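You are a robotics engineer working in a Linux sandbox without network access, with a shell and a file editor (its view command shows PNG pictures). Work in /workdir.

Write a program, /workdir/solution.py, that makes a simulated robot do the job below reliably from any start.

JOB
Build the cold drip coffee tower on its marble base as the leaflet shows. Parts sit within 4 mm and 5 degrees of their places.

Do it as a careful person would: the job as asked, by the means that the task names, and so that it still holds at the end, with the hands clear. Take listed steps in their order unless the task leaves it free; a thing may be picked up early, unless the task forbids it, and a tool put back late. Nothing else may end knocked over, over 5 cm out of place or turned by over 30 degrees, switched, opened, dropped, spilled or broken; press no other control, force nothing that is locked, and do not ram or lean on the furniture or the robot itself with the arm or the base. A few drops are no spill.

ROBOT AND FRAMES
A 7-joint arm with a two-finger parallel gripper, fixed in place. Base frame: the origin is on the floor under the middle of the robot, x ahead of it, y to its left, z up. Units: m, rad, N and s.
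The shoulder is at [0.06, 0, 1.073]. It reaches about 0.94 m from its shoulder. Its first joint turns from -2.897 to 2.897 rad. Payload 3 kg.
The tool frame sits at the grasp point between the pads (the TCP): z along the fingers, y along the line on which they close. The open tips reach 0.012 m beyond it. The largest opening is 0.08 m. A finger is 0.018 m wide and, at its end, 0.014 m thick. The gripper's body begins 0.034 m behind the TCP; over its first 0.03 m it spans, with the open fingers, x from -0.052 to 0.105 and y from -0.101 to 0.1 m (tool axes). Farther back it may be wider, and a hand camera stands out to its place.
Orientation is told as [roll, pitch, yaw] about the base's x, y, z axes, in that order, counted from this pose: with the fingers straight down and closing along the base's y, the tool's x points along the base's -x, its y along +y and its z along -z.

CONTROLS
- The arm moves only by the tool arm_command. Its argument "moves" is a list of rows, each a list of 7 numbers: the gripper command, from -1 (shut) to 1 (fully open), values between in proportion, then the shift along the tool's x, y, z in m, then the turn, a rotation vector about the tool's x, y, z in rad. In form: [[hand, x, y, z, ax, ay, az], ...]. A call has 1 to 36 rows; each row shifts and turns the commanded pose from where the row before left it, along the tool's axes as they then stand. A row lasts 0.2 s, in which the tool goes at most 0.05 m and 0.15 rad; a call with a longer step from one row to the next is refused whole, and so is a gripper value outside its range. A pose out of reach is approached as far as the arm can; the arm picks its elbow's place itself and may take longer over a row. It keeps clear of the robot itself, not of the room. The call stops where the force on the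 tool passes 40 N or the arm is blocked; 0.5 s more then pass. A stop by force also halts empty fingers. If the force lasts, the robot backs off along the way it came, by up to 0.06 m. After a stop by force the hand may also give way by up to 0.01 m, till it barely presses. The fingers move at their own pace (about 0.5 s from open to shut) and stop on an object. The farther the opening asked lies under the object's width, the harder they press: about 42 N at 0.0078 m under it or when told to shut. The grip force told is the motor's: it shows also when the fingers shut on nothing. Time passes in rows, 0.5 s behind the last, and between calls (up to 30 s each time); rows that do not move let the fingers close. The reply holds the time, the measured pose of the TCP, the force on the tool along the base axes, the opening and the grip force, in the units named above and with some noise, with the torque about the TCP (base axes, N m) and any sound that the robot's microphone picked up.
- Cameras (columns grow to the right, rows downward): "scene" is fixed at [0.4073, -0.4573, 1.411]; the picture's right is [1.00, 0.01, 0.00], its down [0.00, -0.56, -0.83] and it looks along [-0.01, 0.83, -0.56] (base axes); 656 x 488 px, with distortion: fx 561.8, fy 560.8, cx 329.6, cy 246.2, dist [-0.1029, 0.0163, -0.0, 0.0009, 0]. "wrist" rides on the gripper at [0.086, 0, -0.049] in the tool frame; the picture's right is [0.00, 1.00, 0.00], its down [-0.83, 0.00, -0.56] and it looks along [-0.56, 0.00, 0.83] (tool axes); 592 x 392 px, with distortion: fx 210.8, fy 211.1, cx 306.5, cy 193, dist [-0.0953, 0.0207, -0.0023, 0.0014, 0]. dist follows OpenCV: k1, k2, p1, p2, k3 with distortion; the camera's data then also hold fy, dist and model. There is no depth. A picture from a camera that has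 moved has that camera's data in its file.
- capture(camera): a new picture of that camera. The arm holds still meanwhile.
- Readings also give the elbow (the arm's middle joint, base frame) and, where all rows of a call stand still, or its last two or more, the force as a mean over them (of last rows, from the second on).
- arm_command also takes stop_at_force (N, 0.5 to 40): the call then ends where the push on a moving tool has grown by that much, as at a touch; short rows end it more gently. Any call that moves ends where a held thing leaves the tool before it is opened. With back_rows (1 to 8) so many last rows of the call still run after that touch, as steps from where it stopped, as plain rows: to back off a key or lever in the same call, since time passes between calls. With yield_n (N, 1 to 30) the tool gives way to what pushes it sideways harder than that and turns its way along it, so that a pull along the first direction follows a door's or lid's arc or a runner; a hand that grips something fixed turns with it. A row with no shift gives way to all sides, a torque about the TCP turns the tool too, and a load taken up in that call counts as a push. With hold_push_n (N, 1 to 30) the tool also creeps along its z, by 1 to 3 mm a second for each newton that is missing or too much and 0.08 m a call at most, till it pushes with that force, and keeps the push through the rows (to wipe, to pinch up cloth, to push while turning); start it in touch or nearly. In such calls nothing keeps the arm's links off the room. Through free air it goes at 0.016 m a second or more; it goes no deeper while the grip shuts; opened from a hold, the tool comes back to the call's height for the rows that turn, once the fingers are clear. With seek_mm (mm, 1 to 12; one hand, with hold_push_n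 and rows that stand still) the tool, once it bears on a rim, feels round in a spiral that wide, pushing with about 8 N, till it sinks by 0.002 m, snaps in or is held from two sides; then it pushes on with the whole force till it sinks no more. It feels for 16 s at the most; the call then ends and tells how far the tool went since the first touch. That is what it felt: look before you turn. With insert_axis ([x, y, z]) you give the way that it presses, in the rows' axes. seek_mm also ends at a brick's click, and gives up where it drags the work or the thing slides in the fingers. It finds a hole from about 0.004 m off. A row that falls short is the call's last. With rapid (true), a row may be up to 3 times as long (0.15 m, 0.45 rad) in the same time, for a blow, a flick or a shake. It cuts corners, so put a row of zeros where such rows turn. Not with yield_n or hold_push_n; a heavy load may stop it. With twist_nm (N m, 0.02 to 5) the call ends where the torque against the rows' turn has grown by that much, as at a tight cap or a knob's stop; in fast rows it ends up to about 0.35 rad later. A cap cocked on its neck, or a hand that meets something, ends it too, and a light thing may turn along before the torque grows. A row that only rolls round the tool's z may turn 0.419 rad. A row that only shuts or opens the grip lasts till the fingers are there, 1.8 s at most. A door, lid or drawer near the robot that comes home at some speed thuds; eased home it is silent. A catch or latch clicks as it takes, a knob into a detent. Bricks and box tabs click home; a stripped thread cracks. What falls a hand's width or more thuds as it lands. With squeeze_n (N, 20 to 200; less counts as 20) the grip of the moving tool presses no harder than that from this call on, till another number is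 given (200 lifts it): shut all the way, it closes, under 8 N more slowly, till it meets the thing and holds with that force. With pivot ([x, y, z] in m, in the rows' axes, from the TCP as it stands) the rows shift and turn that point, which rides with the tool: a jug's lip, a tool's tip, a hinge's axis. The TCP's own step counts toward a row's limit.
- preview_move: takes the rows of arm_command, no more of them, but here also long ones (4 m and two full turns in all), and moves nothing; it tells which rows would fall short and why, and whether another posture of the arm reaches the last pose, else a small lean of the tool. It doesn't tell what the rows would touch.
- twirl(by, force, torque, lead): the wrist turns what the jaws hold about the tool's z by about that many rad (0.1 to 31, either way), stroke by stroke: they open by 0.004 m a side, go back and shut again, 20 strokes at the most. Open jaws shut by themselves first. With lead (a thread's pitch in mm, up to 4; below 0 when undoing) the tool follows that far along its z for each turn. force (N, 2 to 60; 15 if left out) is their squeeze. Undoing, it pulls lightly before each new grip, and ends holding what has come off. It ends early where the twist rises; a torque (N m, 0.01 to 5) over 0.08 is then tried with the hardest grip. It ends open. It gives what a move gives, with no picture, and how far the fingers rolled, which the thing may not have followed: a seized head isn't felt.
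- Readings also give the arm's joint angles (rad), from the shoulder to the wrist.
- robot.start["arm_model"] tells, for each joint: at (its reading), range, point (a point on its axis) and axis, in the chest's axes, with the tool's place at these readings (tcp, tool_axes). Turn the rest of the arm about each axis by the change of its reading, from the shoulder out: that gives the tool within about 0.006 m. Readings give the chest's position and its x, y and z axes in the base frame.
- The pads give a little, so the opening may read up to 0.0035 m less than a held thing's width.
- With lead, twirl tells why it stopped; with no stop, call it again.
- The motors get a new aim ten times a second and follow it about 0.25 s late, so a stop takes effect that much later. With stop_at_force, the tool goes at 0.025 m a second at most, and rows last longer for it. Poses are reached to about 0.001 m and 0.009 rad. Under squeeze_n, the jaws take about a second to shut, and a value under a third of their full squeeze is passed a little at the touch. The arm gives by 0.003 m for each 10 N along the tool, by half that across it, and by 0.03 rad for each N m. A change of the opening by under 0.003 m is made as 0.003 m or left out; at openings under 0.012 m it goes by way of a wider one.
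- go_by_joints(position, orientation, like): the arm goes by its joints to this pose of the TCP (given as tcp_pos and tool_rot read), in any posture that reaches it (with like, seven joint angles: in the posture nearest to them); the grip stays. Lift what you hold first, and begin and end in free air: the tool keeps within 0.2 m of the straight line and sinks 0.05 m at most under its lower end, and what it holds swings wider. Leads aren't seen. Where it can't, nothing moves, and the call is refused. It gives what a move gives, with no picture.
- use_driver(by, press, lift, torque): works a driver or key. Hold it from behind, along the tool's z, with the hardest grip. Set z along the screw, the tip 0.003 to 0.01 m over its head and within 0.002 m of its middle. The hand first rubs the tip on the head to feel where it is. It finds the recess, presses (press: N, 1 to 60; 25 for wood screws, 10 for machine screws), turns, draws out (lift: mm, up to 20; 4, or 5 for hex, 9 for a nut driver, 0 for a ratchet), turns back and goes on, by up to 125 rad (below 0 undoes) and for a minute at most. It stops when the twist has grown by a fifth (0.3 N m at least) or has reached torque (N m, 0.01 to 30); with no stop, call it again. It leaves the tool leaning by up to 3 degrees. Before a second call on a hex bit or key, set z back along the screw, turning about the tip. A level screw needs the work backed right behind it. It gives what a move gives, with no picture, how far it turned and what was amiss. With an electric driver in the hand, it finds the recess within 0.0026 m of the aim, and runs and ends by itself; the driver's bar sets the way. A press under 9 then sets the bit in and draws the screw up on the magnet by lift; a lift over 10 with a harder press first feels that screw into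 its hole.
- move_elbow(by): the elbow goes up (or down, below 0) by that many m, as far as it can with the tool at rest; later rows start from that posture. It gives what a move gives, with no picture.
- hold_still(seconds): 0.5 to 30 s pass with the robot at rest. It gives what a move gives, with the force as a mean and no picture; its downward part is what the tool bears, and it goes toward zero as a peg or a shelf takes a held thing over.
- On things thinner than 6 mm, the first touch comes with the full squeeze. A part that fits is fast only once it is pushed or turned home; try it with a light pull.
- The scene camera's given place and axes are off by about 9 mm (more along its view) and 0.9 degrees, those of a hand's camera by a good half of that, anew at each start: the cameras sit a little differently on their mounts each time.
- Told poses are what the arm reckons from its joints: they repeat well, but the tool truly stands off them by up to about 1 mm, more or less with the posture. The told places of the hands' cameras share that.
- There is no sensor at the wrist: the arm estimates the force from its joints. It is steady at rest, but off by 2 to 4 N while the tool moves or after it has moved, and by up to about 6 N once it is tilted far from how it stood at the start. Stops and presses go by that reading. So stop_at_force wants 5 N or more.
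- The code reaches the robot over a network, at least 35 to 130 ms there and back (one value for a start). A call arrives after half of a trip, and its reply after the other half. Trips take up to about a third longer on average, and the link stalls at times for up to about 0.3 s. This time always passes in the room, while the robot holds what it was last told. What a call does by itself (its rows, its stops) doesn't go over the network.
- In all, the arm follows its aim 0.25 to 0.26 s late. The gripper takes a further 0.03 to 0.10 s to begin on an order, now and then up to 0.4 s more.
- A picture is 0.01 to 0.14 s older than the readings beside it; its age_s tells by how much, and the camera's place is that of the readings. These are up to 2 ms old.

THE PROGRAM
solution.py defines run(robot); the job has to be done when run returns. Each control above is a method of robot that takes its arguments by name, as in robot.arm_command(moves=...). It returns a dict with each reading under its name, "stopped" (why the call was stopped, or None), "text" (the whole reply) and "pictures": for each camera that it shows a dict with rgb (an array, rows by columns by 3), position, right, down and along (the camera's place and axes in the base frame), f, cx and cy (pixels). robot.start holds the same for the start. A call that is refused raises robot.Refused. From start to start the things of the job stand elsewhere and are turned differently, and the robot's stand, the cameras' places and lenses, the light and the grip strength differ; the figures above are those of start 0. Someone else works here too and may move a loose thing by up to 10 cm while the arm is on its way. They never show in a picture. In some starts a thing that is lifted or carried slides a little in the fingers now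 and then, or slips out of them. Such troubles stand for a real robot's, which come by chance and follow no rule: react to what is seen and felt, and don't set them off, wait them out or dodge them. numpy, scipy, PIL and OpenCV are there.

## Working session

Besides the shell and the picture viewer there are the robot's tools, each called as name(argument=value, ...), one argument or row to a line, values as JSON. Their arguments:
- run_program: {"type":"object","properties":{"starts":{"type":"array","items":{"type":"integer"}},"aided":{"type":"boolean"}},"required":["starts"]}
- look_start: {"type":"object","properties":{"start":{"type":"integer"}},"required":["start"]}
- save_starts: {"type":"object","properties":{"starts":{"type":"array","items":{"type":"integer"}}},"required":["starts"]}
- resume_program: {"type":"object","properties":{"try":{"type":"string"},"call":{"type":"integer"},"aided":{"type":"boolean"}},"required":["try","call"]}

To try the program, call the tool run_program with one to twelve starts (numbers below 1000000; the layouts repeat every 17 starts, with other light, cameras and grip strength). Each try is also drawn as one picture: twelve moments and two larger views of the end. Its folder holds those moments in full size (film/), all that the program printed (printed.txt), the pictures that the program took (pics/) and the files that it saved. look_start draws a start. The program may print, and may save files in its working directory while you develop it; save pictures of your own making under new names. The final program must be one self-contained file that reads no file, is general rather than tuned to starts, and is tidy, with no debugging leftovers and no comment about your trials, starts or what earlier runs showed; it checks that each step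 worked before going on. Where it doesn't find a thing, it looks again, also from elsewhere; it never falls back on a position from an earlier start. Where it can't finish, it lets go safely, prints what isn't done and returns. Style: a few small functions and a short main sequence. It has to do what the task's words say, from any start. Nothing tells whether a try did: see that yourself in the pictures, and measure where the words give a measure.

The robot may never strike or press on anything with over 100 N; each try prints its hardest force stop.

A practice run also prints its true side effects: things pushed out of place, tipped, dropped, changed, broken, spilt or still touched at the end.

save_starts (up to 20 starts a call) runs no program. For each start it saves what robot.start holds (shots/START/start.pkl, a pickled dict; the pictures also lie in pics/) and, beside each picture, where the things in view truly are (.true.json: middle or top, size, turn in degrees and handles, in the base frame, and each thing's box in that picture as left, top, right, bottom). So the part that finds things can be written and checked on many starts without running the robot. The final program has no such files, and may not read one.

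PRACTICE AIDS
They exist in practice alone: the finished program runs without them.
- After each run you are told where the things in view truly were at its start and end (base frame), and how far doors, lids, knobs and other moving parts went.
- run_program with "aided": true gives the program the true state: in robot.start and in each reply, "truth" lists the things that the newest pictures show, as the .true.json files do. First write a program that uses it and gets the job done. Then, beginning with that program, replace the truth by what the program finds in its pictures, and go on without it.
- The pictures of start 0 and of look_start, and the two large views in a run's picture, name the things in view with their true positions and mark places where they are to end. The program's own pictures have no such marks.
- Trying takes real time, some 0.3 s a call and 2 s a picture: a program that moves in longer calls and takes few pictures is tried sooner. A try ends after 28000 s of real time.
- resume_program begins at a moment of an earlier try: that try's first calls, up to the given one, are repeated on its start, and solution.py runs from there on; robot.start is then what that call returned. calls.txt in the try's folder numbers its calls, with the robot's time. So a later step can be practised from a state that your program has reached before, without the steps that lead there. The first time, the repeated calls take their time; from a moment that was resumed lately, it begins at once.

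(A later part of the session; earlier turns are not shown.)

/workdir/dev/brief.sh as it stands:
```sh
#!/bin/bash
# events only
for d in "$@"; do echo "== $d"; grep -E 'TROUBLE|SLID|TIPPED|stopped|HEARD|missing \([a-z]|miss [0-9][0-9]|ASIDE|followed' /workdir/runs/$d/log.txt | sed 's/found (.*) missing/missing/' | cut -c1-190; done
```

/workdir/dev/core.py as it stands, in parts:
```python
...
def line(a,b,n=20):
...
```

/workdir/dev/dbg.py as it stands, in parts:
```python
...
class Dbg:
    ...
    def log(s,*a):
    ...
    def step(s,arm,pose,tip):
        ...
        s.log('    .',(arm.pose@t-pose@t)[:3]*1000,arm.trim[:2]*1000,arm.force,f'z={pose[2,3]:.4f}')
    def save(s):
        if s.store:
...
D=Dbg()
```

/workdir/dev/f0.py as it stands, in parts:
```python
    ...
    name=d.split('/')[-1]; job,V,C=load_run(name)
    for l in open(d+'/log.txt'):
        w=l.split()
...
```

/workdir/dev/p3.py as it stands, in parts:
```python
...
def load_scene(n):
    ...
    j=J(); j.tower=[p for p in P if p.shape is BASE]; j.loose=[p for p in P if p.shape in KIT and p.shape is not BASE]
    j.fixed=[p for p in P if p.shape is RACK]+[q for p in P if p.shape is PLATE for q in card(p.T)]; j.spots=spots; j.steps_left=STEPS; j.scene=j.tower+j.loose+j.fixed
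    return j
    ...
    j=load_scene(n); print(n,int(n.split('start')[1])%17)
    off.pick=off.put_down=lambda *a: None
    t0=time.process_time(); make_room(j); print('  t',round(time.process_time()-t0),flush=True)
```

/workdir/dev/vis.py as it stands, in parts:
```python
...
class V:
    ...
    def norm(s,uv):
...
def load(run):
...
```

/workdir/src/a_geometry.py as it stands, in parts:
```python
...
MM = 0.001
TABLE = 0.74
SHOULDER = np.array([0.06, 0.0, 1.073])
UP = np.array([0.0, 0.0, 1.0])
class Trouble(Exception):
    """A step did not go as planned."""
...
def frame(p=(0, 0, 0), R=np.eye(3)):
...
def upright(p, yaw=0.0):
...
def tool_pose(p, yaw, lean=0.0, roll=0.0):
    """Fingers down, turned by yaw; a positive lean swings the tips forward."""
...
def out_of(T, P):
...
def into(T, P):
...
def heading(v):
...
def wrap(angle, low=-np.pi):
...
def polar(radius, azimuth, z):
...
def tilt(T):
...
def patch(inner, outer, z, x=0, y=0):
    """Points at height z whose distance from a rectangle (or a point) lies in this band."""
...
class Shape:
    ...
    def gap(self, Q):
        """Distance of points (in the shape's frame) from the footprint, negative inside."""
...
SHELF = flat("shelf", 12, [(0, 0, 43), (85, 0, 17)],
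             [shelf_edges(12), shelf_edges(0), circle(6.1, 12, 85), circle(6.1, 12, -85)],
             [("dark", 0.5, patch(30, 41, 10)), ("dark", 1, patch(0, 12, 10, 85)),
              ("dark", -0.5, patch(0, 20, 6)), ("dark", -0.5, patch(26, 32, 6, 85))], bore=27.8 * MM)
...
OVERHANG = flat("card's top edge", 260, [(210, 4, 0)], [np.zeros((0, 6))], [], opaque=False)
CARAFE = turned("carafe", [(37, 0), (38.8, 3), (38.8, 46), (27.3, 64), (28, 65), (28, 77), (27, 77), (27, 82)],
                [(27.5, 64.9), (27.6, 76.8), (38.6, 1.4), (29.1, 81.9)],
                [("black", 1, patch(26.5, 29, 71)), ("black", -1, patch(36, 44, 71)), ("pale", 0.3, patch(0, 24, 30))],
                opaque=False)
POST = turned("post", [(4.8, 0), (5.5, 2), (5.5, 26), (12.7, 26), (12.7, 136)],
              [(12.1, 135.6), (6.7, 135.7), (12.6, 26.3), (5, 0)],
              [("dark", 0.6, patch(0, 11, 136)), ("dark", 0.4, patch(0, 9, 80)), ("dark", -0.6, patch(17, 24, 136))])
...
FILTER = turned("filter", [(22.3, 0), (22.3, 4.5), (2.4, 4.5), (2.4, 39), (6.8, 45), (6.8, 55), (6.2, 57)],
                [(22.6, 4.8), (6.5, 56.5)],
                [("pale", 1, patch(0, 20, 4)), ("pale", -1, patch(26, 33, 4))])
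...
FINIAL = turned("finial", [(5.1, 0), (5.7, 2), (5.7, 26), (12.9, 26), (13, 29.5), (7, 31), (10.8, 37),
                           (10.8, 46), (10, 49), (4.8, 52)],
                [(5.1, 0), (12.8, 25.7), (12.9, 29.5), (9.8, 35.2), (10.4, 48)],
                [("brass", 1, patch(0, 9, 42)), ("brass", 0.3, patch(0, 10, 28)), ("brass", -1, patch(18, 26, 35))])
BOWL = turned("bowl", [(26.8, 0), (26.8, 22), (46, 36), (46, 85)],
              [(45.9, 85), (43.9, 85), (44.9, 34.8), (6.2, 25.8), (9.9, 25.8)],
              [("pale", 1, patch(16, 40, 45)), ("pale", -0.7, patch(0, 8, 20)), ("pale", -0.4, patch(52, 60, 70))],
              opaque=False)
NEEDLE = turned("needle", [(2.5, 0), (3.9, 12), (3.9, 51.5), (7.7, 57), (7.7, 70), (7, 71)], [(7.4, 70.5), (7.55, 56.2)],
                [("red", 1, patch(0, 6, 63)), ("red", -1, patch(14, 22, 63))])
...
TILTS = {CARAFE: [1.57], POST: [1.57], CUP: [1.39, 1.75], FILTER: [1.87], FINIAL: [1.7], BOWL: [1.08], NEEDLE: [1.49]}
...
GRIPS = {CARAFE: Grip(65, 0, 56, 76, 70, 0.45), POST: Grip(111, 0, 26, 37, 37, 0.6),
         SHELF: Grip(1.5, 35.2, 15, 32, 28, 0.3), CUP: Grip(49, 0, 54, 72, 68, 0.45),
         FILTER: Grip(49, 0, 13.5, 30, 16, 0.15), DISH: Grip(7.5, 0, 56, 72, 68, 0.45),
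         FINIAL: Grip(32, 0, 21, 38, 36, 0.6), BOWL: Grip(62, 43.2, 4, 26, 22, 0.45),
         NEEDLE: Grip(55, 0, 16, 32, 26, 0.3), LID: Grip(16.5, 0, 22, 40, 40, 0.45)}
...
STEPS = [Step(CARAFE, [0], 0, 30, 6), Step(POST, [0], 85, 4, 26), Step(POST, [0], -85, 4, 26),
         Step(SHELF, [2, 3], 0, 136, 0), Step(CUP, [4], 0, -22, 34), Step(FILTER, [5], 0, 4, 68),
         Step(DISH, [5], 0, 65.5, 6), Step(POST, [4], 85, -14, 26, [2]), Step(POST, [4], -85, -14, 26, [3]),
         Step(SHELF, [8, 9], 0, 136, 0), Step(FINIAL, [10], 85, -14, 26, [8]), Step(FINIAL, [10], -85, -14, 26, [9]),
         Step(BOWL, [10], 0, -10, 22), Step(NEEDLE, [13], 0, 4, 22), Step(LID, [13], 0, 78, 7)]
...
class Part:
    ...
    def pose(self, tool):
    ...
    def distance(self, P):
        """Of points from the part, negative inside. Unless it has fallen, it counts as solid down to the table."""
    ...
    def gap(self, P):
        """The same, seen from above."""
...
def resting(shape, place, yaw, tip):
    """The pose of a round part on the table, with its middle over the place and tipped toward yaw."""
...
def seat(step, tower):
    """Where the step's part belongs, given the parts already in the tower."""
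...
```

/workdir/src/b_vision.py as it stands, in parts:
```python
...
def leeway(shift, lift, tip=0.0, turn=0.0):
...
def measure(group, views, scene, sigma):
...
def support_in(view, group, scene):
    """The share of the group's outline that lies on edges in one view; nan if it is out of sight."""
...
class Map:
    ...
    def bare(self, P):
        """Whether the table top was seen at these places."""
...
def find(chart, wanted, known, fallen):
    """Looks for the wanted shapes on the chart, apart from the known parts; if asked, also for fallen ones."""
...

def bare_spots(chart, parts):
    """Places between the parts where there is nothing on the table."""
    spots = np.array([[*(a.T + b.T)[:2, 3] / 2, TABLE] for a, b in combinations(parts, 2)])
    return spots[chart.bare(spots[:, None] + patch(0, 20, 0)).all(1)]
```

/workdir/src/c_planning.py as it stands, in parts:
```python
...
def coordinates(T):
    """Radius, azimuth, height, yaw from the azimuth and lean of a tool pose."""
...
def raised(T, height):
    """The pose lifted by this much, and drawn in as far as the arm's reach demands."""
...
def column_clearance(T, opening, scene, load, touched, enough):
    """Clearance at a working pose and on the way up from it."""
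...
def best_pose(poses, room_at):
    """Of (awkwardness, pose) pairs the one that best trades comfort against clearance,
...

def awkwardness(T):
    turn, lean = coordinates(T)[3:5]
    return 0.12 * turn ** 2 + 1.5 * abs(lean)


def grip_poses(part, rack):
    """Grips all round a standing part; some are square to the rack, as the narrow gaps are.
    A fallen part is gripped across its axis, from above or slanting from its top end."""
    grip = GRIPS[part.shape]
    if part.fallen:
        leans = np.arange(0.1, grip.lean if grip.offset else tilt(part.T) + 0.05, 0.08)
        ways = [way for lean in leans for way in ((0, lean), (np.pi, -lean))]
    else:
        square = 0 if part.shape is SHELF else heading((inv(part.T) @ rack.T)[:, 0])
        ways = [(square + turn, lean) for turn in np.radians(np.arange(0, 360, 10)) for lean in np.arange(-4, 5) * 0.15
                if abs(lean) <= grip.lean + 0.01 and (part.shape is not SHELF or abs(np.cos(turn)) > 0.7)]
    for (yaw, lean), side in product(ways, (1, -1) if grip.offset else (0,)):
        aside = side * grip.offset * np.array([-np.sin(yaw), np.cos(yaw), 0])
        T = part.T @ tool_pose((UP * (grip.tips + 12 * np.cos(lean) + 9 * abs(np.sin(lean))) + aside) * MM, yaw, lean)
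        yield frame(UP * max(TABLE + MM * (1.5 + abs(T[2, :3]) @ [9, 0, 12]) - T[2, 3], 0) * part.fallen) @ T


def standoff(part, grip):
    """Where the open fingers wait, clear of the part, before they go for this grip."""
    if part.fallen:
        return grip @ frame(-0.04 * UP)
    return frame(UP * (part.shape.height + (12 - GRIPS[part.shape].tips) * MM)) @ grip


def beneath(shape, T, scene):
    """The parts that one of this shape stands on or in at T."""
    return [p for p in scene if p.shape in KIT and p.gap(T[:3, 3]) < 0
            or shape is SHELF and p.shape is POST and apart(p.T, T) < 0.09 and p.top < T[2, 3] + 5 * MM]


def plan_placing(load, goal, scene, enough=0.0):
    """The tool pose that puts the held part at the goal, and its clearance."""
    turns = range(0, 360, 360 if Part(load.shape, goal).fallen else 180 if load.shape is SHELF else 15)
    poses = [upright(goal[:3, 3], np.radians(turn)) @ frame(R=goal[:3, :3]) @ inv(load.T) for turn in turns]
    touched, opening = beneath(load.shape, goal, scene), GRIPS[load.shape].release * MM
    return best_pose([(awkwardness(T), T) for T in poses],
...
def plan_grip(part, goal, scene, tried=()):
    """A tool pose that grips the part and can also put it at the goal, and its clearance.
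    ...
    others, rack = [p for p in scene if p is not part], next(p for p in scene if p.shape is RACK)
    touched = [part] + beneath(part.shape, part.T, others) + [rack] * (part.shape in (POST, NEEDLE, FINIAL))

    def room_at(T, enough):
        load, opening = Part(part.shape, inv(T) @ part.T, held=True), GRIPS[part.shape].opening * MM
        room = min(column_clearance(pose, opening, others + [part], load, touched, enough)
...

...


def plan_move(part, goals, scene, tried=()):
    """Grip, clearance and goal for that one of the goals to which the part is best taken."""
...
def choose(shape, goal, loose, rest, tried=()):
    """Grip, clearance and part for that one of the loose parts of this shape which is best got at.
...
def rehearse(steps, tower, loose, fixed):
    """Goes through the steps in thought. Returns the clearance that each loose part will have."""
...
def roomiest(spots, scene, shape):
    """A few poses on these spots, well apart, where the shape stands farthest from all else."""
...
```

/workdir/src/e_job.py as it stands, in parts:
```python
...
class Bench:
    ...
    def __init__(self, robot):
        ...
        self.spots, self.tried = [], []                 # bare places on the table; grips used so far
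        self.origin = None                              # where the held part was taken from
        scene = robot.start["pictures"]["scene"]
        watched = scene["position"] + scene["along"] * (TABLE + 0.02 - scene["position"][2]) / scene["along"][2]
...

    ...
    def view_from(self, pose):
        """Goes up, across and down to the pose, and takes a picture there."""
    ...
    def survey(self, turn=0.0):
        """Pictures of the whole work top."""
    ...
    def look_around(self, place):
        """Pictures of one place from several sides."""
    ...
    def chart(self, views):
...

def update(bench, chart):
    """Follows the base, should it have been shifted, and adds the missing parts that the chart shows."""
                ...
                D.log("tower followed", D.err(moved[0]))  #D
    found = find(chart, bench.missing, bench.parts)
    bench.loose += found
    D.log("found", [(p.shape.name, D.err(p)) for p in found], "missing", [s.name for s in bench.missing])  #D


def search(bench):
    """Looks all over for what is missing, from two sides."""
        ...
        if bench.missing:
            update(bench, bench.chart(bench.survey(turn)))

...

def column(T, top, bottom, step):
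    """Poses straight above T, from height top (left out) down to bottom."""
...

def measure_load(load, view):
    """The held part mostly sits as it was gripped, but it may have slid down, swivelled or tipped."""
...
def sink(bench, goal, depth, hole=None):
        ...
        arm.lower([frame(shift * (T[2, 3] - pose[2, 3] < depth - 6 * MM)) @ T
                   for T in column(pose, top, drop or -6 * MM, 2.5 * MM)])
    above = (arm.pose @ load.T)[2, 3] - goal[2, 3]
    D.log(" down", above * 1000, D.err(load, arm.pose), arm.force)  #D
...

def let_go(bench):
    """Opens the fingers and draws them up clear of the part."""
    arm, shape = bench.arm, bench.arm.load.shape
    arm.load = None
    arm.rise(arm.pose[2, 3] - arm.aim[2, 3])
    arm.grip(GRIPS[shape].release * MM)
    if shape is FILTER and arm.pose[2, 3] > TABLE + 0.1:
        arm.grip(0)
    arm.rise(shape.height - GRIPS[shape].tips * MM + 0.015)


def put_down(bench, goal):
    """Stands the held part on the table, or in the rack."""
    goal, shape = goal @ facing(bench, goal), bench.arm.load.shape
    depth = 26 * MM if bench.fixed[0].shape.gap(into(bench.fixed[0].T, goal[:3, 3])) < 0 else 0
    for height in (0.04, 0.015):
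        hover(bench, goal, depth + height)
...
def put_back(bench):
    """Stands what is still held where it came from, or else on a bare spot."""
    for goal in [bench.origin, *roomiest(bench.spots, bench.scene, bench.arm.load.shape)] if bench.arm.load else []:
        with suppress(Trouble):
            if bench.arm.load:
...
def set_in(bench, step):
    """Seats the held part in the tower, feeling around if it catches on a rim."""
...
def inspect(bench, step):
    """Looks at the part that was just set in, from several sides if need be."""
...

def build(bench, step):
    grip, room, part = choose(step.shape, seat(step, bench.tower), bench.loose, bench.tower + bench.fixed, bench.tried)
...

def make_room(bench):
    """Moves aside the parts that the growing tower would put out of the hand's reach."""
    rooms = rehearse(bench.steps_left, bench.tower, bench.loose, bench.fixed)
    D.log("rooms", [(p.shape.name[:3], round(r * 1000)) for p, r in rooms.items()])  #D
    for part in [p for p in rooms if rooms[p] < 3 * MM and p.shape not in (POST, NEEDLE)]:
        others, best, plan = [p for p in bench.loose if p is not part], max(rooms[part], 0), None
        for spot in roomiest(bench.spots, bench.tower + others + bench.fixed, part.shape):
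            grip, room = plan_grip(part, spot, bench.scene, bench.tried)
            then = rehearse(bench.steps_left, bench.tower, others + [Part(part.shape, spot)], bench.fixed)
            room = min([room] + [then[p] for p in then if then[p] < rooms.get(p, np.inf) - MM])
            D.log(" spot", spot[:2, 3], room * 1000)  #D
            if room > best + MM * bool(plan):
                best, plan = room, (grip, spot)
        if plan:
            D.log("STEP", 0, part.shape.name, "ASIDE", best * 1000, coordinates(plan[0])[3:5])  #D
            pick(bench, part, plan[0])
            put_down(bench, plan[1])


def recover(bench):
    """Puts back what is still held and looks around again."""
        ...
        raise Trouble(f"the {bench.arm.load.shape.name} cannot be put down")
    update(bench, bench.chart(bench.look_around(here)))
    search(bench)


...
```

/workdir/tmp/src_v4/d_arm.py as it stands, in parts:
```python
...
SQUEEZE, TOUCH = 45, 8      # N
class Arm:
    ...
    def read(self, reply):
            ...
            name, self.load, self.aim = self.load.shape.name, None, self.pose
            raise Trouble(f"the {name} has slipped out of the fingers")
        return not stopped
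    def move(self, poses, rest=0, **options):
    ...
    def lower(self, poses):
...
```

```bash
cd /workdir && cat > dev/edit.py <<'E'
def edit(p,pairs):
    p='/workdir/'+p; s=open(p).read()
    for a,b in pairs:
        assert s.count(a)==1,(p,a,s.count(a))
        s=s.replace(a,b)
    open(p,'w').write(s)
def between(p,start,end,new):
    p='/workdir/'+p; s=open(p).read(); a=s.index(start); b=s.index(end,a+1)
    open(p,'w').write(s[:a]+new+s[b:])
E
cd dev && python3 - <<'E'
from edit import *
J='src/e_job.py'
edit(J,[
('''        self.origin = None                              # where the held part was taken from
''','''        self.origins = {}                               # for each shape, where one last stood before it was taken
'''),
('''def update(bench, chart):''','''def update(bench, chart, fallen=False):'''),
('''    found = find(chart, bench.missing, bench.parts)
''','''    found = find(chart, bench.missing, bench.parts, fallen)
'''),
('''[(p.shape.name, D.err(p)) for p in found]''','''[(p.shape.name + " FALLEN" * int(p.fallen), D.err(p)) for p in found]'''),
('''def search(bench):''','''def search(bench, fallen=False):'''),
('''            update(bench, bench.chart(bench.survey(turn)))''','''            update(bench, bench.chart(bench.survey(turn)), fallen)'''),
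('''    update(bench, bench.chart(bench.look_around(here)))
    search(bench)
''','''    update(bench, bench.chart(bench.look_around(here)), fallen=True)
    search(bench, fallen=True)
'''),
('''    for goal in [bench.origin, *roomiest(bench.spots, bench.scene, bench.arm.load.shape)] if bench.arm.load else []:
''','''    load = bench.arm.load
    for goal in [bench.origins[load.shape], *roomiest(bench.spots, bench.scene, load.shape)] if load else []:
'''),
('''    depth = 26 * MM if bench.fixed[0].shape.gap(into(bench.fixed[0].T, goal[:3, 3])) < 0 else 0
''','''    depth = 26 * MM if bench.fixed[0].gap(goal[:3, 3]) < 0 else 0
'''),
('''                   for T in column(pose, top, drop or -6 * MM, 2.5 * MM)])
''','''                   for T in line(frame(UP * top) @ pose, frame(UP * (drop or -6 * MM)) @ pose, 2.5 * MM)])
'''),
('''            pick(bench, part, plan[0])
            put_down(bench, plan[1])
''','''            pick(bench, part, plan[0])
            put_down(bench, plan[1])
'''),
])
between(J,'def column(T,','def measure_load','''def line(start, end, step):
    """Poses from start (left out) straight to end, which is turned the same way."""
    return list(np.linspace(start, end, int(np.ceil(norm(end - start) / step)) + 1)[1:])


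def pick(bench, part, grip):
    arm, rule, views = bench.arm, GRIPS[part.shape], []
    hold, wait = inv(part.T) @ grip, inv(part.T) @ standoff(part, grip)
    arm.hand = rule.opening / 40 - 1
    bench.tried.append(grip)
    if not part.fallen:
        bench.origins[part.shape] = part.T
    for height in (0.068, 0.006):
        views.append(bench.view_from(raised(part.T @ wait, height)))
        measure([part], views, bench.parts, leeway(2, 0.7, turn=0.02))
        support = support_in(views[-1], [part], bench.parts)
        D.log(" seen", support, D.err(part))  #D
        if not support > 0.22:
            bench.loose.remove(part)
            raise Trouble(f"the {part.shape.name} is not where it was")
    bench.loose.remove(part)
    if arm.settle(raised(part.T @ wait, 0), np.zeros(3)):
        arm.lower(line(part.T @ wait, part.T @ hold, 6 * MM))
    if norm((arm.pose - part.T @ hold)[:3, 3]) > 3 * MM:
        arm.move([part.T @ wait], stop_at_force=2 * TOUCH)
        raise Trouble(f"something is in the way to the {part.shape.name}")
    arm.grip(0)
    D.log(" width", arm.opening, arm.force)  #D
    if not max(rule.width - 5, 1) < arm.opening / MM < rule.width + 4:
        arm.grip(rule.opening * MM)
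        arm.move([part.T @ wait], stop_at_force=2 * TOUCH)
        raise Trouble(f"the fingers did not get the {part.shape.name}")
    arm.load = Part(part.shape, inv(arm.pose) @ part.T, held=True)
    arm.rise(0.035)


''')
between(J,'def build(bench','def make_room','''def move(bench, part, goals):
    """Takes a loose part to one of these goals off the tower, and returns it as it then rests."""
    grip, room, goal = plan_move(part, goals, bench.scene, bench.tried)
    D.log("STEP", 0, part.shape.name, "MOVE", room * 1000, grip is not None and coordinates(grip)[3:5])  #D
    if grip is None:
        raise Trouble(f"the {part.shape.name} is out of the hand's reach")
    pick(bench, part, grip)
    put_down(bench, goal)
    return bench.loose[-1]


def tend(bench, part, goal):
    """A fallen part is gripped at a slant to be set upright. If there is no room for that, it is first laid
    elsewhere. The needle and the filter, which go inside vessels, are stood up to be gripped anew."""
    shape, others = part.shape, [p for p in bench.scene if p is not part]
    spots = [T[:3, 3] for T in roomiest(bench.spots, others, shape)]
    goals = {NEEDLE: [bench.origins.get(NEEDLE, goal)],
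             FILTER: [resting(shape, spot, 0, 0.45) for spot in spots]}.get(shape, [goal])

    def room_at(bed, enough):
        room = plan_grip(part, bed, bench.scene)[1]
        return room if room <= enough else min(room, plan_move(Part(shape, bed), goals, others)[1])

    if (room := plan_move(part, goals, bench.scene)[1]) < 4 * MM:
        beds = [(0, resting(shape, spot, yaw, tilt(part.T))) for spot in spots for yaw in np.arange(8) * np.pi / 4]
        bed, more = best_pose(beds, room_at)
        D.log(" bed", room * 1000, more * 1000)  #D
        if more > room:
            part = move(bench, part, [bed])
    if shape in (NEEDLE, FILTER):
        part = move(bench, part, goals)
        part.T = upright([*part.T[:2, 3], TABLE])       # the filter tips onto its foot by itself


def build(bench, step):
    goal = seat(step, bench.tower)
    for part in [p for p in bench.loose if p.shape is step.shape and p.fallen]:
        tend(bench, part, goal)
    grip, room, part = choose(step.shape, goal, bench.loose, bench.tower + bench.fixed, bench.tried)
    D.log("STEP", len(bench.tower), step.shape.name, room * 1000, grip is not None and coordinates(grip)[3:5])  #D
    if grip is None:
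        raise Trouble(f"no {step.shape.name} was found within reach")
    pick(bench, part, grip)
    set_in(bench, step)
    inspect(bench, step)


''')
between(J,'def make_room','def recover','''def make_room(bench):
    """Moves aside the parts that the growing tower would put out of the hand's reach."""
    rooms = rehearse(bench.steps_left, bench.tower, bench.loose, bench.fixed)
    D.log("rooms", [(p.shape.name[:3], round(r * 1000)) for p, r in rooms.items()])  #D
    for part in [p for p in rooms if rooms[p] < 3 * MM and p.shape not in (POST, NEEDLE) and not p.fallen]:
        others, best, goals = [p for p in bench.loose if p is not part], max(rooms[part], 0), []
        for spot in roomiest(bench.spots, bench.tower + others + bench.fixed, part.shape):
            then = rehearse(bench.steps_left, bench.tower, others + [Part(part.shape, spot)], bench.fixed)
            room = min([plan_grip(part, spot, bench.scene, bench.tried)[1]]
                       + [then[p] for p in then if then[p] < rooms.get(p, np.inf) - MM])
            D.log(" spot", spot[:2, 3], room * 1000)  #D
            if room > best + MM * len(goals):
                best, goals = room, [spot]
        if goals:
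            move(bench, part, goals)


''')
E
sed -i 's/off.pick=off.put_down=lambda \*a: None/off.move=lambda b,p,g: print("MOVE",p.shape.name)/' p3.py
ls ../runs/*/scene.pkl | wc -l; OMP_NUM_THREADS=1 timeout 570 python3 p3.py all 2>&1 | cut -c1-220 > ../tmp/p3_new.txt; grep -v spot ../tmp/p3_new.txt | sed 's/[()]//g' | head -80
```

```text
14
015_start13 13
-1 rooms car 29 pos 11 pos 11 she 35 cup 23 fil 27 dis 35 pos 11 pos 21 she 20 fin 25 fin 12 bow 23 nee 20 lid 30
  t 7
015_start14 14
-1 rooms car 29 pos 8 pos 8 she 35 cup 23 fil 27 dis 35 pos 8 pos 21 she 33 fin 16 fin 23 bow 20 nee 20 lid 30
  t 9
017_start34 0
-1 rooms car 29 pos 10 pos 11 she 35 cup 23 fil 27 dis 35 pos 11 pos 21 she 20 fin 15 fin -1000 bow 23 nee 20 lid 30
Traceback most recent call last:
  File "/workdir/dev/p3.py", line 15, in <module>
    t0=time.process_time; make_roomj; print'  t',roundtime.process_time-t0,flush=True
                            ~~~~~~~~~^^^
  File "/workdir/src/e_job.py", line 342, in make_room
                                                   ^^^^^^^^^^^
AttributeError: 'J' object has no attribute 'tried'
```

```bash
cd /workdir/dev && sed -i 's/j.spots=spots;/j.spots=spots; j.tried=[];/' p3.py; OMP_NUM_THREADS=1 timeout 570 python3 p3.py all 2>&1 | cut -c1-220 > ../tmp/p3_new.txt; grep -v spot ../tmp/p3_new.txt | sed 's/[()]//g' | paste -sd' ' | sed 's/ 0\([0-9][0-9]_start\)/\n0\1/g'
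```

```text
015_start13 13 -1 rooms car 29 pos 11 pos 11 she 35 cup 23 fil 27 dis 35 pos 11 pos 21 she 20 fin 25 fin 12 bow 23 nee 20 lid 30   t 7
015_start14 14 -1 rooms car 29 pos 8 pos 8 she 35 cup 23 fil 27 dis 35 pos 8 pos 21 she 33 fin 16 fin 23 bow 20 nee 20 lid 30   t 8
017_start34 0 -1 rooms car 29 pos 10 pos 11 she 35 cup 23 fil 27 dis 35 pos 11 pos 21 she 20 fin 15 fin -1000 bow 23 nee 20 lid 30 MOVE finial   t 47
017_start35 1 -1 rooms car 26 pos 7 pos 7 she 33 cup 23 fil 27 dis 26 pos 7 pos 20 she 26 fin 22 fin 16 bow 15 nee 20 lid 30   t 9
017_start36 2 -1 rooms car 29 pos 11 pos 11 she 33 cup 21 fil 27 dis 35 pos 11 pos 21 she 18 fin 16 fin 16 bow 15 nee 20 lid 30   t 8
017_start37 3 -1 rooms car 29 pos 11 pos 11 she 26 cup 23 fil 27 dis 35 pos 12 pos 20 she 19 fin 26 fin 25 bow 19 nee 20 lid 30   t 8
017_start38 4 -1 rooms car 16 pos 11 pos 8 she 33 cup 23 fil 20 dis 35 pos 8 pos 21 she 22 fin 15 fin 10 bow 23 nee 20 lid 30   t 9
017_start39 5 -1 rooms car 29 pos 11 pos 11 she 33 cup 23 fil 24 dis 22 pos 12 pos 21 she 21 fin 25 fin -1000 bow 15 nee 20 lid 30 MOVE finial   t 54
017_start40 6 -1 rooms car 29 pos 13 pos 9 she 17 cup 23 fil 25 dis 35 pos 12 pos 18 she 14 fin 26 fin 26 bow 15 nee 20 lid 28   t 7
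017_start41 7 -1 rooms car 22 pos 8 pos 8 she 33 cup 23 fil 27 dis 18 pos 8 pos 21 she 15 fin 14 fin -1000 bow 22 nee 20 lid 28 MOVE finial   t 58
017_start42 8 -1 rooms car 29 pos 12 pos 11 she 35 cup 18 fil 22 dis 17 pos 11 pos 20 she 35 fin 23 fin 22 bow 23 nee 20 lid 30   t 7
017_start43 9 -1 rooms car 22 pos 9 pos 11 she 30 cup 22 fil 27 dis 35 pos 8 pos 21 she 23 fin 26 fin 19 bow 23 nee 20 lid 30   t 8
017_start44 10 -1 rooms car 29 pos 12 pos 11 she 33 cup 21 fil 27 dis 19 pos 12 pos 20 she 15 fin 26 fin -1000 bow 23 nee 20 lid 30 MOVE finial   t 59
017_start45 11 -1 rooms car 20 pos 7 pos 7 she 33 cup 23 fil 25 dis 35 pos 7 pos 21 she 22 fin 24 fin 23 bow 23 nee 20 lid 30   t 9
```

```bash
cd /workdir/dev && cat > f4.py <<'E'
from p3 import *
D.echo=False
rng=np.random.default_rng(int(sys.argv[2]) if len(sys.argv)>2 else 0)
class B:
    scene=property(lambda s:s.tower+s.loose+s.fixed)
def fake_move(b,part,goals):
    grip,room,goal=plan_move(part,goals,b.scene,b.tried)
    if grip is None: raise Trouble('reach')
    b.loose.remove(part); T=plan_placing(Part(part.shape,inv(grip)@part.T,True),goal,b.scene)[0]
    b.out.append('mv%d(%.1f>%.1f)'%(room*1000,coordinates(grip)[4],coordinates(T)[4])); b.loose.append(Part(part.shape,goal)); return b.loose[-1]
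off.move=fake_move
names=sorted(f.split('/')[2] for f in glob.glob('../runs/*/scene.pkl'))
for k in map(int,sys.argv[1].split(',')):
  step=STEPS[k-1]; print('==',k,step.shape.name); res=[]
  for n in names:
    j=load_scene(n); b=B(); b.tower,b.loose,b.fixed,b.spots,b.tried,b.out=j.tower,j.loose,j.fixed,j.spots,[],[]
    for s in STEPS[:k-1]:
        b.tower.append(Part(s.shape,seat(s,b.tower))); b.loose.remove([p for p in b.loose if p.shape is s.shape][0])
    p=[p for p in b.loose if p.shape is step.shape][0]; b.loose.remove(p); b.origins={p.shape:p.T}
    b.loose=[q for q in b.loose if q.shape is not step.shape or q.shape is POST]
    for it in range(500):
        q=Part(p.shape,resting(p.shape,p.T[:2,3]+rng.normal(0,.03+it*3e-4,2),rng.uniform(0,6.28),rng.choice(TILTS[p.shape])))
        P=out_of(q.T,q.shape.edges[:,:3])
        if all(o.distance(P).min()>.002 for o in b.scene if o.shape not in(OVERHANG,)): break
    b.loose.append(q); goal=seat(step,b.tower); t0=time.process_time()
    try:
        tend(b,q,goal); q=b.loose[-1]; grip,room=plan_grip(q,goal,b.scene)
        if grip is None: raise Trouble('none')
        T=plan_placing(Part(q.shape,inv(grip)@q.T,True),goal,b.tower+b.loose[:-1]+b.fixed)[0]
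        b.out.append('%d(%.1f>%.1f)'%(room*1000,coordinates(grip)[4],coordinates(T)[4]))
    except Trouble as t: b.out.append('FAIL '+str(t))
    res.append(' '.join(b.out)+' %ds'%(time.process_time()-t0))
  print(' | '.join(res),flush=True)
E
OMP_NUM_THREADS=1 timeout 570 python3 f4.py 1,2,5,6,11,13,14
```

```text
== 1 carafe
mv7(-0.2>-0.2) 14(-0.8>0.7) 6s | mv7(0.2>0.2) 8(-0.6>1.0) 7s | FAIL none 1s | FAIL none 2s | 10(-0.6>1.0) 0s | FAIL none 0s | mv2(-0.3>-0.3) 10(0.6>-1.0) 6s | mv7(-0.2>-0.2) 10(-0.7>0.9) 3s | mv5(-0.1>-0.1) 3(0.6>-1.0) 3s | FAIL none 0s | FAIL none 1s | FAIL none 0s | 6(-0.6>1.0) 0s | mv4(-0.1>-0.1) 11(-0.7>0.9) 2s
== 2 post
13(-0.6>1.0) 0s | 7(-0.8>0.7) 0s | mv10(0.3>0.3) 2(-0.8>0.7) 7s | FAIL none 2s | FAIL none 5s | FAIL none 3s | FAIL none 2s | FAIL none 3s | mv6(0.0>0.0) 4(-0.6>1.0) 5s | mv8(0.1>0.1) 5(-0.6>1.0) 4s | FAIL none 3s | FAIL none 4s | 14(-0.6>1.0) 0s | FAIL none 5s
== 5 cup
0(-0.9>0.8) 6s | mv5(-0.0>-0.0) 8(-0.5>0.9) 2s | FAIL none 0s | 12(-0.8>0.6) 0s | FAIL none 1s | 5(-0.8>1.0) 0s | 9(0.7>-0.7) 0s | mv6(-0.3>-0.3) 5(-0.8>1.0) 3s | 7(0.4>-1.0) 0s | mv2(-0.2>-0.2) 8(-0.9>0.8) 4s | mv5(-0.0>-0.0) 7(-0.4>1.0) 8s | mv6(-0.3>-0.3) 8(-0.9>0.8) 7s | FAIL none 4s | 8(-0.6>0.8) 0s
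== 6 filter
mv16(-0.6>0.8) 26(-0.0>-0.0) 1s | mv17(-0.0>-0.0) mv16(-0.6>0.8) 27(-0.0>-0.0) 13s | mv14(-0.2>-0.2) mv16(-0.6>0.8) 15(0.1>0.1) 17s | mv8(-0.8>0.6) 17(-0.0>-0.0) 2s | mv2(-0.7>0.7) 26(-0.0>-0.0) 11s | FAIL reach 2s | mv8(0.0>0.0) mv8(-0.6>0.8) 19(-0.0>-0.0) 19s | FAIL reach 5s | mv16(-0.6>0.8) 27(-0.0>-0.0) 2s | mv7(0.5>-0.9) 24(-0.0>-0.0) 3s | mv20(-0.3>-0.3) mv16(-0.6>0.8) 26(-0.0>-0.0) 13s | mv16(-0.6>0.8) 26(-0.0>-0.0) 3s | mv16(-0.6>0.8) 27(-0.0>-0.0) 1s | mv4(-0.2>-0.2) mv13(-0.6>0.8) 24(-0.2>-0.2) 14s
== 11 finial
FAIL none 6s | FAIL none 5s | mv3(0.0>0.0) 15(-0.7>1.0) 7s | FAIL none 6s | 11(-0.7>1.0) 0s | mv10(0.2>0.2) 15(-0.7>1.0) 5s | FAIL none 4s | mv3(-0.6>-0.6) 14(-0.7>1.0) 6s | FAIL none 1s | mv15(0.2>0.2) 15(-0.7>1.0) 2s | mv19(0.0>-0.0) 15(-0.7>1.0) 0s | mv18(0.1>0.1) 15(-0.7>1.0) 1s | FAIL none 5s | FAIL none 4s
== 13 bowl
FAIL none 0s | FAIL none 0s | FAIL none 0s | FAIL none 0s | FAIL none 0s | 14(-0.7>0.4) 0s | 14(0.7>-0.4) 0s | FAIL none 0s | FAIL none 0s | FAIL none 1s | FAIL none 0s | FAIL none 1s | FAIL none 0s | 14(0.7>-0.4) 0s
== 14 needle
FAIL reach 1s | mv12(-0.6>0.9) 19(-0.0>-0.0) 0s | mv19(-0.0>-0.0) mv12(-0.6>0.9) 19(-0.0>-0.0) 9s | mv20(0.0>0.0) mv11(-0.6>0.9) 19(-0.0>-0.0) 7s | mv17(0.0>0.0) mv10(-0.6>0.9) 19(-0.0>-0.0) 12s | mv5(-0.5>1.0) 19(-0.0>-0.0) 0s | mv19(-0.0>-0.0) mv11(-0.6>0.9) 19(-0.0>-0.0) 8s | mv5(-0.5>1.0) 19(-0.0>-0.0) 0s | mv4(-0.5>1.0) 19(-0.0>-0.0) 0s | mv12(-0.6>0.9) 19(-0.0>-0.0) 0s | FAIL reach 2s | mv12(-0.6>0.9) 19(-0.0>-0.0) 0s | mv19(-0.0>-0.0) mv11(-0.6>0.9) 19(-0.0>-0.0) 8s | mv6(-0.5>1.0) 19(-0.0>-0.0) 0s
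```

```bash
cd /workdir/dev && cat > f5.py <<'E'
from p3 import *
D.echo=False
j=load_scene('017_start36'); base=j.tower[0]; az=heading(base.T[:3,3]-SHOULDER); rack=j.fixed[0]
print('spots',len(j.spots),[np.round(coordinates(T)[:2]-[0,az],2) for T in roomiest(j.spots,j.scene,CARAFE)])
# free-space map: for radius x heading, range of feasible world leans at the pick
for shape in (CARAFE,FINIAL,BOWL):
  print(shape.name)
  for r in (.4,.5,.6,.7,.78):
    row=[]
    for yaw in np.arange(8)*np.pi/4:
        p=Part(shape,resting(shape,polar(r,az,0),az+yaw,TILTS[shape][0])); best=None
        for T in grip_poses(p,rack):
            th=np.arccos(-T[:3,2]@p.T[:3,2]); o=GRIPS[shape].opening*MM
            room=min(column_clearance(P,o,[p],Part(shape,inv(T)@p.T,True),[p],0) for P in (T,standoff(p,T)))
            if room>.003 and (best is None or th<best[0]): best=(th,room,coordinates(T)[4])
        row.append('%.2f/%2d/%+.1f'%(best[0],best[1]*1000,best[2]) if best else '     -      ')
    print(r,*row)
E
OMP_NUM_THREADS=1 timeout 570 python3 f5.py
```

```text
spots 31 [array([0.64, 0.55]), array([0.53, 0.52]), array([0.39, 0.31])]
carafe
0.4 0.66/16/-0.9 0.66/16/-0.9 0.66/16/-0.9 0.66/16/-0.9      -       0.66/16/-0.9 0.66/16/-0.9 0.66/16/-0.9
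0.5 0.66/16/-0.9 0.66/16/-0.9 0.66/16/-0.9 0.66/16/-0.9      -       0.66/16/-0.9 0.66/16/-0.9 0.66/16/-0.9
0.6 0.98/10/+0.6 0.74/14/-0.8 0.66/16/-0.9 0.66/16/-0.9 1.46/ 5/-0.1 0.66/16/-0.9 0.66/16/-0.9 0.74/14/-0.8
0.7 1.38/ 7/-0.2 1.22/ 7/-0.3 0.66/16/-0.9 0.66/16/-0.9 1.30/ 7/-0.3 0.66/16/-0.9 0.66/16/-0.9 1.22/ 7/-0.4
0.78      -            -       1.06/ 9/-0.5 0.66/16/-0.9 1.22/ 7/-0.3 0.66/16/-0.9 1.06/ 9/+0.5      -      
finial
0.4 0.82/ 3/-0.9 0.82/ 3/-0.9 0.82/ 3/-0.9 0.82/ 3/-0.9      -       0.82/ 3/-0.9 0.82/ 3/-0.9 0.82/ 3/-0.9
0.5 0.82/ 3/-0.9 0.82/ 3/-0.9 0.82/ 3/-0.9 0.82/ 3/-0.9 1.70/25/-0.0 0.82/ 3/-0.9 0.82/ 3/-0.9 0.82/ 3/-0.9
0.6 1.06/20/-0.6 0.82/ 3/-0.9 0.82/ 3/-0.9 0.82/ 3/-0.9 1.62/26/-0.1 0.82/ 3/-0.9 0.82/ 3/-0.9 0.82/ 3/-0.9
0.7 1.38/28/-0.3 1.30/28/-0.4 0.82/ 3/-0.9 0.82/ 3/-0.9 1.46/27/-0.2 0.82/ 3/-0.9 0.82/ 3/-0.9 1.30/28/-0.4
0.78 1.70/25/-0.0 1.70/25/-0.0 1.22/30/-0.5 0.82/ 3/-0.9 1.30/28/-0.4 0.82/ 3/-0.9 1.22/30/-0.5 1.70/25/-0.0
bowl
0.4 0.10/21/-1.0 0.10/21/-1.0 0.10/21/-1.0 0.10/21/-1.0      -       0.10/21/-1.0 0.10/21/-1.0 0.10/21/-1.0
0.5 0.10/21/-1.0 0.10/21/-1.0 0.10/21/-1.0 0.10/21/-1.0      -       0.10/21/-1.0 0.10/21/-1.0 0.10/21/-1.0
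0.6 0.42/14/-0.7 0.10/21/-1.0 0.10/21/-1.0 0.10/21/-1.0      -       0.10/21/-1.0 0.10/21/-1.0 0.10/21/-1.0
0.7      -            -       0.10/21/-1.0 0.10/21/-1.0      -       0.10/21/-1.0 0.10/21/-1.0      -      
0.78      -            -       0.10/21/-1.0 0.10/21/-1.0      -       0.10/21/-1.0 0.10/21/-1.0      -      
```

```bash
cd /workdir && for d in runs/01[5-9]_* runs/02[0-6]_*; do [ -f $d/log.txt ] && grep -H -E "slipped" $d/log.txt | sed 's/runs\///; s/\/log.txt//; s/TROUBLE the//; s/has slipped out of the fingers//'; done | paste -sd' ' ; ls -d runs/01[5-9]_* runs/02[0-6]_* | wc -l; grep -h SLID runs/02[2-6]_*/log.txt | wc -l
```

```text
021_start51:379  dish  024_start118:293  filter  024_start118:581  finial  024_start120:79  carafe  024_start122:80  carafe  024_start123:310  filter  024_start124:152  post  024_start124:627  finial  024_start127:681  lid 
62
17
```

```bash
cd /workdir/dev && python3 - <<'E'
from edit import *
between('src/b_vision.py','def bare_spots','    return spots[chart','''def bare_spots(chart, parts):
    """Places between the parts where there is nothing on the table, and those that the parts will leave."""
    spots = np.array([[*(a.T + b.T)[:2, 3] / 2, TABLE] for a, b in combinations(parts, 2)])
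''')
edit('src/b_vision.py',[('''    return spots[chart.bare(spots[:, None] + patch(0, 20, 0)).all(1)]''','''    return np.r_[spots[chart.bare(spots[:, None] + patch(0, 20, 0)).all(1)], [[*p.T[:2, 3], TABLE] for p in parts]]''')])
edit('dev/p3.py',[("j.spots=spots;","j.spots=np.r_[spots,[[*p.T[:2,3],TABLE] for p in j.loose]];")])
edit('dev/f4.py',[("    except Trouble as t: b.out.append('FAIL '+str(t))","""    except Trouble as t:
        rack=b.fixed[0]; o=GRIPS[q.shape].opening*MM
        g=max(min(column_clearance(P,o,b.scene,Part(q.shape,inv(T)@q.T,True),[q]+[rack]*(q.shape in(POST,NEEDLE,FINIAL)),0) for P in (T,standoff(q,T))) for T in grip_poses(q,rack))
        near=min([p for p in b.scene if p is not q],key=lambda p:p.gap(q.middle)); r,a=coordinates(q.T)[:2]
        b.out.append('FAIL g%d r%.2f h%.1f %s%d'%(g*1000,r,wrap(heading(q.T[:,2])-a),near.shape.name[:5],near.gap(q.middle)*1000))"""),
("    p=[p for p in b.loose if p.shape is step.shape][0]; b.loose.remove(p)","    p=max([p for p in b.loose if p.shape is step.shape],key=lambda p:b.tower[0].gap(p.middle)); b.loose.remove(p)"),
("b.loose.remove([p for p in b.loose if p.shape is s.shape][0])","b.loose.remove(min([p for p in b.loose if p.shape is s.shape],key=lambda p:b.tower[0].gap(p.middle)))")])
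E
OMP_NUM_THREADS=1 timeout 570 python3 f4.py 1,2,5,11,13
```

```text
== 1 carafe
mv7(-0.2>-0.2) 14(-0.8>0.7) 8s | mv7(0.2>0.2) 14(-0.8>0.7) 5s | FAIL g-1 r0.67 h2.3 lid64 2s | FAIL g-9 r0.74 h2.9 base48 2s | 10(-0.6>1.0) 0s | FAIL g-2 r0.63 h0.7 card'72 0s | mv2(-0.4>-0.3) 14(-0.8>0.7) 7s | mv7(-0.2>-0.2) 10(-0.7>0.9) 5s | mv5(0.1>0.1) 11(-0.7>0.9) 3s | mv5(-0.1>-0.1) 6(-0.6>1.0) 2s | FAIL g-2 r0.68 h-0.7 cup48 2s | FAIL g-7 r0.76 h3.0 bowl53 1s | 6(-0.6>1.0) 0s | mv4(-0.1>-0.1) 11(-0.7>0.9) 2s
== 2 post
FAIL g-1000 r0.76 h0.6 finia22 1s | FAIL g-3 r0.75 h3.1 rack21 2s | FAIL g-6 r0.87 h3.1 rack16 3s | FAIL g-3 r0.64 h1.8 finia48 5s | FAIL g-6 r0.68 h-2.9 rack-13 2s | FAIL g-10 r0.57 h0.5 rack16 2s | FAIL g-12 r0.62 h1.1 rack-2 3s | 13(-0.7>0.9) 0s | FAIL g-3 r0.79 h-3.1 rack35 3s | FAIL g-4 r0.69 h-3.0 rack-9 2s | FAIL g-9 r0.62 h0.1 rack2 2s | FAIL g-2 r0.79 h-2.9 rack36 3s | FAIL g-3 r0.68 h2.6 rack1 5s | FAIL g-11 r0.65 h1.4 finia15 4s
== 5 cup
mv6(-0.3>-0.3) 7(-0.8>1.0) 6s | mv5(-0.0>-0.0) 8(-0.6>0.8) 5s | mv6(-0.2>-0.2) 11(-0.7>0.7) 8s | FAIL g-15 r0.50 h-2.3 base60 6s | mv3(-0.3>-0.3) 8(-0.9>0.8) 9s | mv6(-0.3>-0.3) 8(-0.9>0.9) 9s | 7(-0.8>1.0) 0s | 8(-0.9>0.8) 0s | 7(-0.8>1.0) 0s | mv4(0.1>0.1) 8(-0.9>0.9) 4s | FAIL g-11 r0.71 h-1.1 base84 3s | 4(-0.8>1.0) 0s | 3(-0.7>0.7) 5s | 7(-0.8>1.0) 0s
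== 11 finial
FAIL g-1000 r0.77 h0.3 rack16 1s | FAIL g-40 r0.56 h0.4 base39 6s | FAIL g-3 r0.66 h0.2 rack25 4s | mv9(-0.2>-0.2) 15(-0.7>1.0) 4s | mv3(-0.5>-0.5) 15(-0.7>1.0) 6s | 15(-0.7>1.0) 0s | FAIL g-2 r0.62 h0.1 card'41 5s | FAIL g-64 r0.73 h0.0 card'46 2s | 15(-0.7>1.0) 0s | mv3(0.1>0.1) 15(-0.7>1.0) 9s | FAIL g-2 r0.81 h1.9 card'41 6s | 15(-0.7>1.0) 0s | mv19(-0.0>-0.0) 15(-0.7>1.0) 6s | FAIL g-4 r0.60 h0.7 rack32 4s
== 13 bowl
14(0.7>-0.4) 0s | 14(-0.7>0.4) 0s | 14(-0.7>0.4) 0s | FAIL g-3 r0.63 h2.3 base43 3s | FAIL g-1000 r0.72 h-0.2 card'83 0s | 14(-0.7>0.4) 0s | FAIL g-18 r0.70 h-2.1 card'109 5s | 5(0.7>-0.4) 0s | FAIL g-1000 r0.78 h-1.3 lid101 0s | FAIL g-1000 r0.76 h-0.5 card'129 0s | FAIL g-1000 r0.69 h-0.7 lid48 0s | FAIL g-1000 r0.73 h0.7 card'105 0s | 14(-0.9>0.2) 0s | FAIL g-1000 r0.69 h0.2 lid47 0s
```

```bash
cd /workdir/dev && python3 - <<'E'
from edit import *
P='src/c_planning.py'
between(P,'def awkwardness','def beneath','''def awkwardness(T):
    return 0.12 * coordinates(T)[3] ** 2 + 1.5 * (np.pi - tilt(T))


def fingertips(T, opening=0.0):
    """The height of the fingers' lowest corner."""
    return T[2, 3] - abs(T[2, :3]) @ [9 * MM, opening / 2 + 14.5 * MM, 12 * MM]


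def grip_pose(part, tips, yaw, lean, side):
    """The tool pose for a grip that is given in the part's frame."""
    aside = side * GRIPS[part.shape].offset * np.array([-np.sin(yaw), np.cos(yaw), 0])
    return part.T @ tool_pose((UP * (tips + 12 * np.cos(lean) + 9 * abs(np.sin(lean))) + aside) * MM, yaw, lean)


def grip_poses(part, rack):
    """Grips all round a standing part; some are square to the rack, as the narrow gaps are.
    A fallen part is gripped across its axis, from above or slanting from its top end."""
    grip = GRIPS[part.shape]
    sides = (1, -1) if grip.offset else (0,)
    if part.fallen:
        for tips, roll, lean, flip, side in product([grip.tips] + [80, 50] * (part.shape is POST), (0, -0.25, 0.25),
                                                    np.arange(tilt(part.T), 0, -0.1), (0, 1), sides):
            T = grip_pose(part, tips, roll + np.pi * flip, -lean if flip else lean, side)
            lift = max(TABLE + 1.5 * MM - fingertips(T, grip.opening * MM), 5 * MM)
            if lift < 10 * MM:
                yield frame(UP * lift) @ T
    else:
        square = 0 if part.shape is SHELF else heading((inv(part.T) @ rack.T)[:, 0])
        for turn, lean, side in product(np.radians(np.arange(0, 360, 10)), np.arange(-4, 5) * 0.15, sides):
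            if abs(lean) <= grip.lean + 0.01 and (part.shape is not SHELF or abs(np.cos(turn)) > 0.7):
                yield grip_pose(part, grip.tips, square + turn, lean, side)


def standoff(part, grip):
    """Where the open fingers are clear of the part, before and after this grip."""
    if part.fallen:
        return grip @ frame(-0.04 * UP)
    return frame(UP * (part.top + 0.013 - fingertips(grip))) @ grip


''')
edit(P,[('''    touched = [part] + beneath(part.shape, part.T, others) + [rack] * (part.shape in (POST, NEEDLE, FINIAL))
''','''    touched = [part]
    if not part.fallen:
        touched += beneath(part.shape, part.T, others) + [rack] * (part.shape in (POST, NEEDLE, FINIAL))
''')])
between('src/e_job.py','def let_go','def put_down','''def let_go(bench):
    """Opens the fingers and draws them clear of the part."""
    arm = bench.arm
    part, arm.load = Part(arm.load.shape, arm.pose @ arm.load.T), None
    arm.rise(arm.pose[2, 3] - arm.aim[2, 3])
    arm.grip(GRIPS[part.shape].release * MM)
    if part.shape is FILTER and arm.pose[2, 3] > TABLE + 0.1:
        arm.grip(0)
    arm.move([standoff(part, arm.aim)], stop_at_force=2 * TOUCH)


''')
edit('dev/f4.py',[("[q]+[rack]*(q.shape in(POST,NEEDLE,FINIAL))","[q]")])
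E
OMP_NUM_THREADS=1 timeout 570 python3 f4.py 1,2,5,11,13
```

```text
== 1 carafe
mv11(-0.2>-0.2) 14(-0.6>1.0) 12s | 14(-0.6>1.0) 1s | 8(-0.6>1.0) 0s | mv8(0.1>0.1) 14(-0.6>1.0) 11s | 14(-0.6>1.0) 0s | mv9(-0.1>-0.1) 14(-0.6>1.0) 5s | mv11(-0.2>-0.2) 14(-0.6>1.0) 16s | 9(-0.6>1.0) 1s | mv9(0.1>0.1) 14(-0.6>1.0) 8s | mv9(-0.1>-0.1) 10(-0.6>1.0) 5s | mv6(-0.1>-0.1) 14(-0.6>1.0) 10s | 8(-0.7>0.9) 0s | 12(-0.6>1.0) 1s | mv9(-0.1>-0.1) 14(-0.6>1.0) 4s
== 2 post
FAIL g-4 r0.76 h0.6 finia22 6s | FAIL g-10 r0.75 h3.1 rack21 15s | FAIL g-12 r0.87 h3.1 rack16 17s | mv14(-0.0>-0.0) 4(-0.6>1.0) 28s | FAIL g-13 r0.68 h-2.9 rack-13 13s | FAIL g-11 r0.57 h0.5 rack16 15s | FAIL g-13 r0.62 h1.1 rack-2 15s | 11(-0.6>1.0) 1s | mv2(-0.0>-0.0) 5(-0.6>1.0) 27s | FAIL g-12 r0.69 h-3.0 rack-9 13s | FAIL g-10 r0.62 h0.1 rack2 17s | mv2(-0.0>-0.0) 4(-0.9>0.7) 19s | FAIL g-10 r0.68 h2.6 rack1 24s | FAIL g-1 r0.65 h1.4 finia15 19s
== 5 cup
mv10(-0.1>-0.1) 11(-0.9>0.8) 14s | mv10(-0.0>-0.0) 14(-0.7>0.7) 9s | 7(0.5>-0.9) 1s | FAIL g-6 r0.50 h-2.3 base60 12s | mv10(-0.1>-0.1) 11(-0.9>0.8) 17s | mv10(-0.1>-0.1) 11(-0.9>0.8) 16s | 10(-0.8>0.9) 1s | 11(-0.9>0.8) 0s | 10(-0.8>0.9) 1s | mv10(0.1>0.1) 12(-0.9>0.8) 6s | mv4(0.0>0.0) 13(-0.6>0.8) 11s | 7(-0.8>0.9) 1s | 6(-0.7>0.7) 0s | 10(-0.8>0.9) 0s
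== 11 finial
FAIL g-14 r0.77 h0.3 rack16 2s | FAIL g-30 r0.56 h0.4 base39 6s | mv0(-0.0>-0.0) 9(-0.8>0.9) 6s | mv24(-0.0>-0.0) 9(-0.8>0.9) 10s | FAIL g-7 r0.51 h1.5 rack35 5s | 9(-0.8>0.9) 0s | FAIL g-1 r0.62 h0.1 card'41 6s | FAIL g-59 r0.73 h0.0 card'46 4s | 9(-0.8>0.9) 0s | mv4(0.1>0.1) 9(-0.8>0.9) 8s | FAIL g-3 r0.81 h1.9 card'41 6s | 9(-0.8>0.9) 0s | mv25(-0.0>-0.0) 9(-0.8>0.9) 10s | FAIL g-7 r0.60 h0.7 rack32 4s
```

```bash
cd /workdir/dev && python3 - <<'E'
from edit import *
edit('dev/dbg.py',[('''    def save(s):''','''    def drop(s,bench,g):
        """practice only: let the held part fall once"""
        import json,os
        arm=bench.arm; name=arm.load.shape.name
        if not hasattr(s,'todo') or s.owner is not bench:
            s.owner=bench; s.todo=json.load(open('/workdir/dev/drops.json')) if os.path.exists('/workdir/dev/drops.json') else {}
            s.rng=np.random.default_rng(int(abs(arm.robot.start['tcp_pos'][0])*1e5))
        if name not in s.todo: return
        h,tip=s.todo.pop(name); load,arm.load=arm.load,None
        T=g['frame'](g['UP']*h)@arm.aim
        for sign in s.rng.permutation([1,-1]):
            U=T@g['twist']([0,0,0,0,sign*tip,0])
            if g['reachable'](U) and g['clearance'](U,.04,bench.scene,load)>.005: break
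        else: U=T
        arm.move([T,U],rest=1); arm.grip(g['GRIPS'][load.shape].opening*.001); arm.move([g['frame'](g['UP']*.03)@U],rest=8); s.log('DROP',name,U is not T)
        arm.move([g['frame'](g['UP']*.03)@T]); arm.load=load; arm.grip(0)
    def save(s):''')])
edit('src/e_job.py',[('''    arm.rise(0.035)
''','''    arm.rise(0.035)
    D.drop(bench, globals())  #D
''')])
edit('dev/brief.sh',[("TROUBLE|","TROUBLE|DROP|FALLEN|MOVE|bed|")])
E
echo '{"carafe":[0.02,0.9],"finial":[0.02,0],"bowl":[0.05,0],"filter":[0.03,1.0]}' > drops.json; cd ..; python3 dev/build.py
```

```text
1390 lines
```

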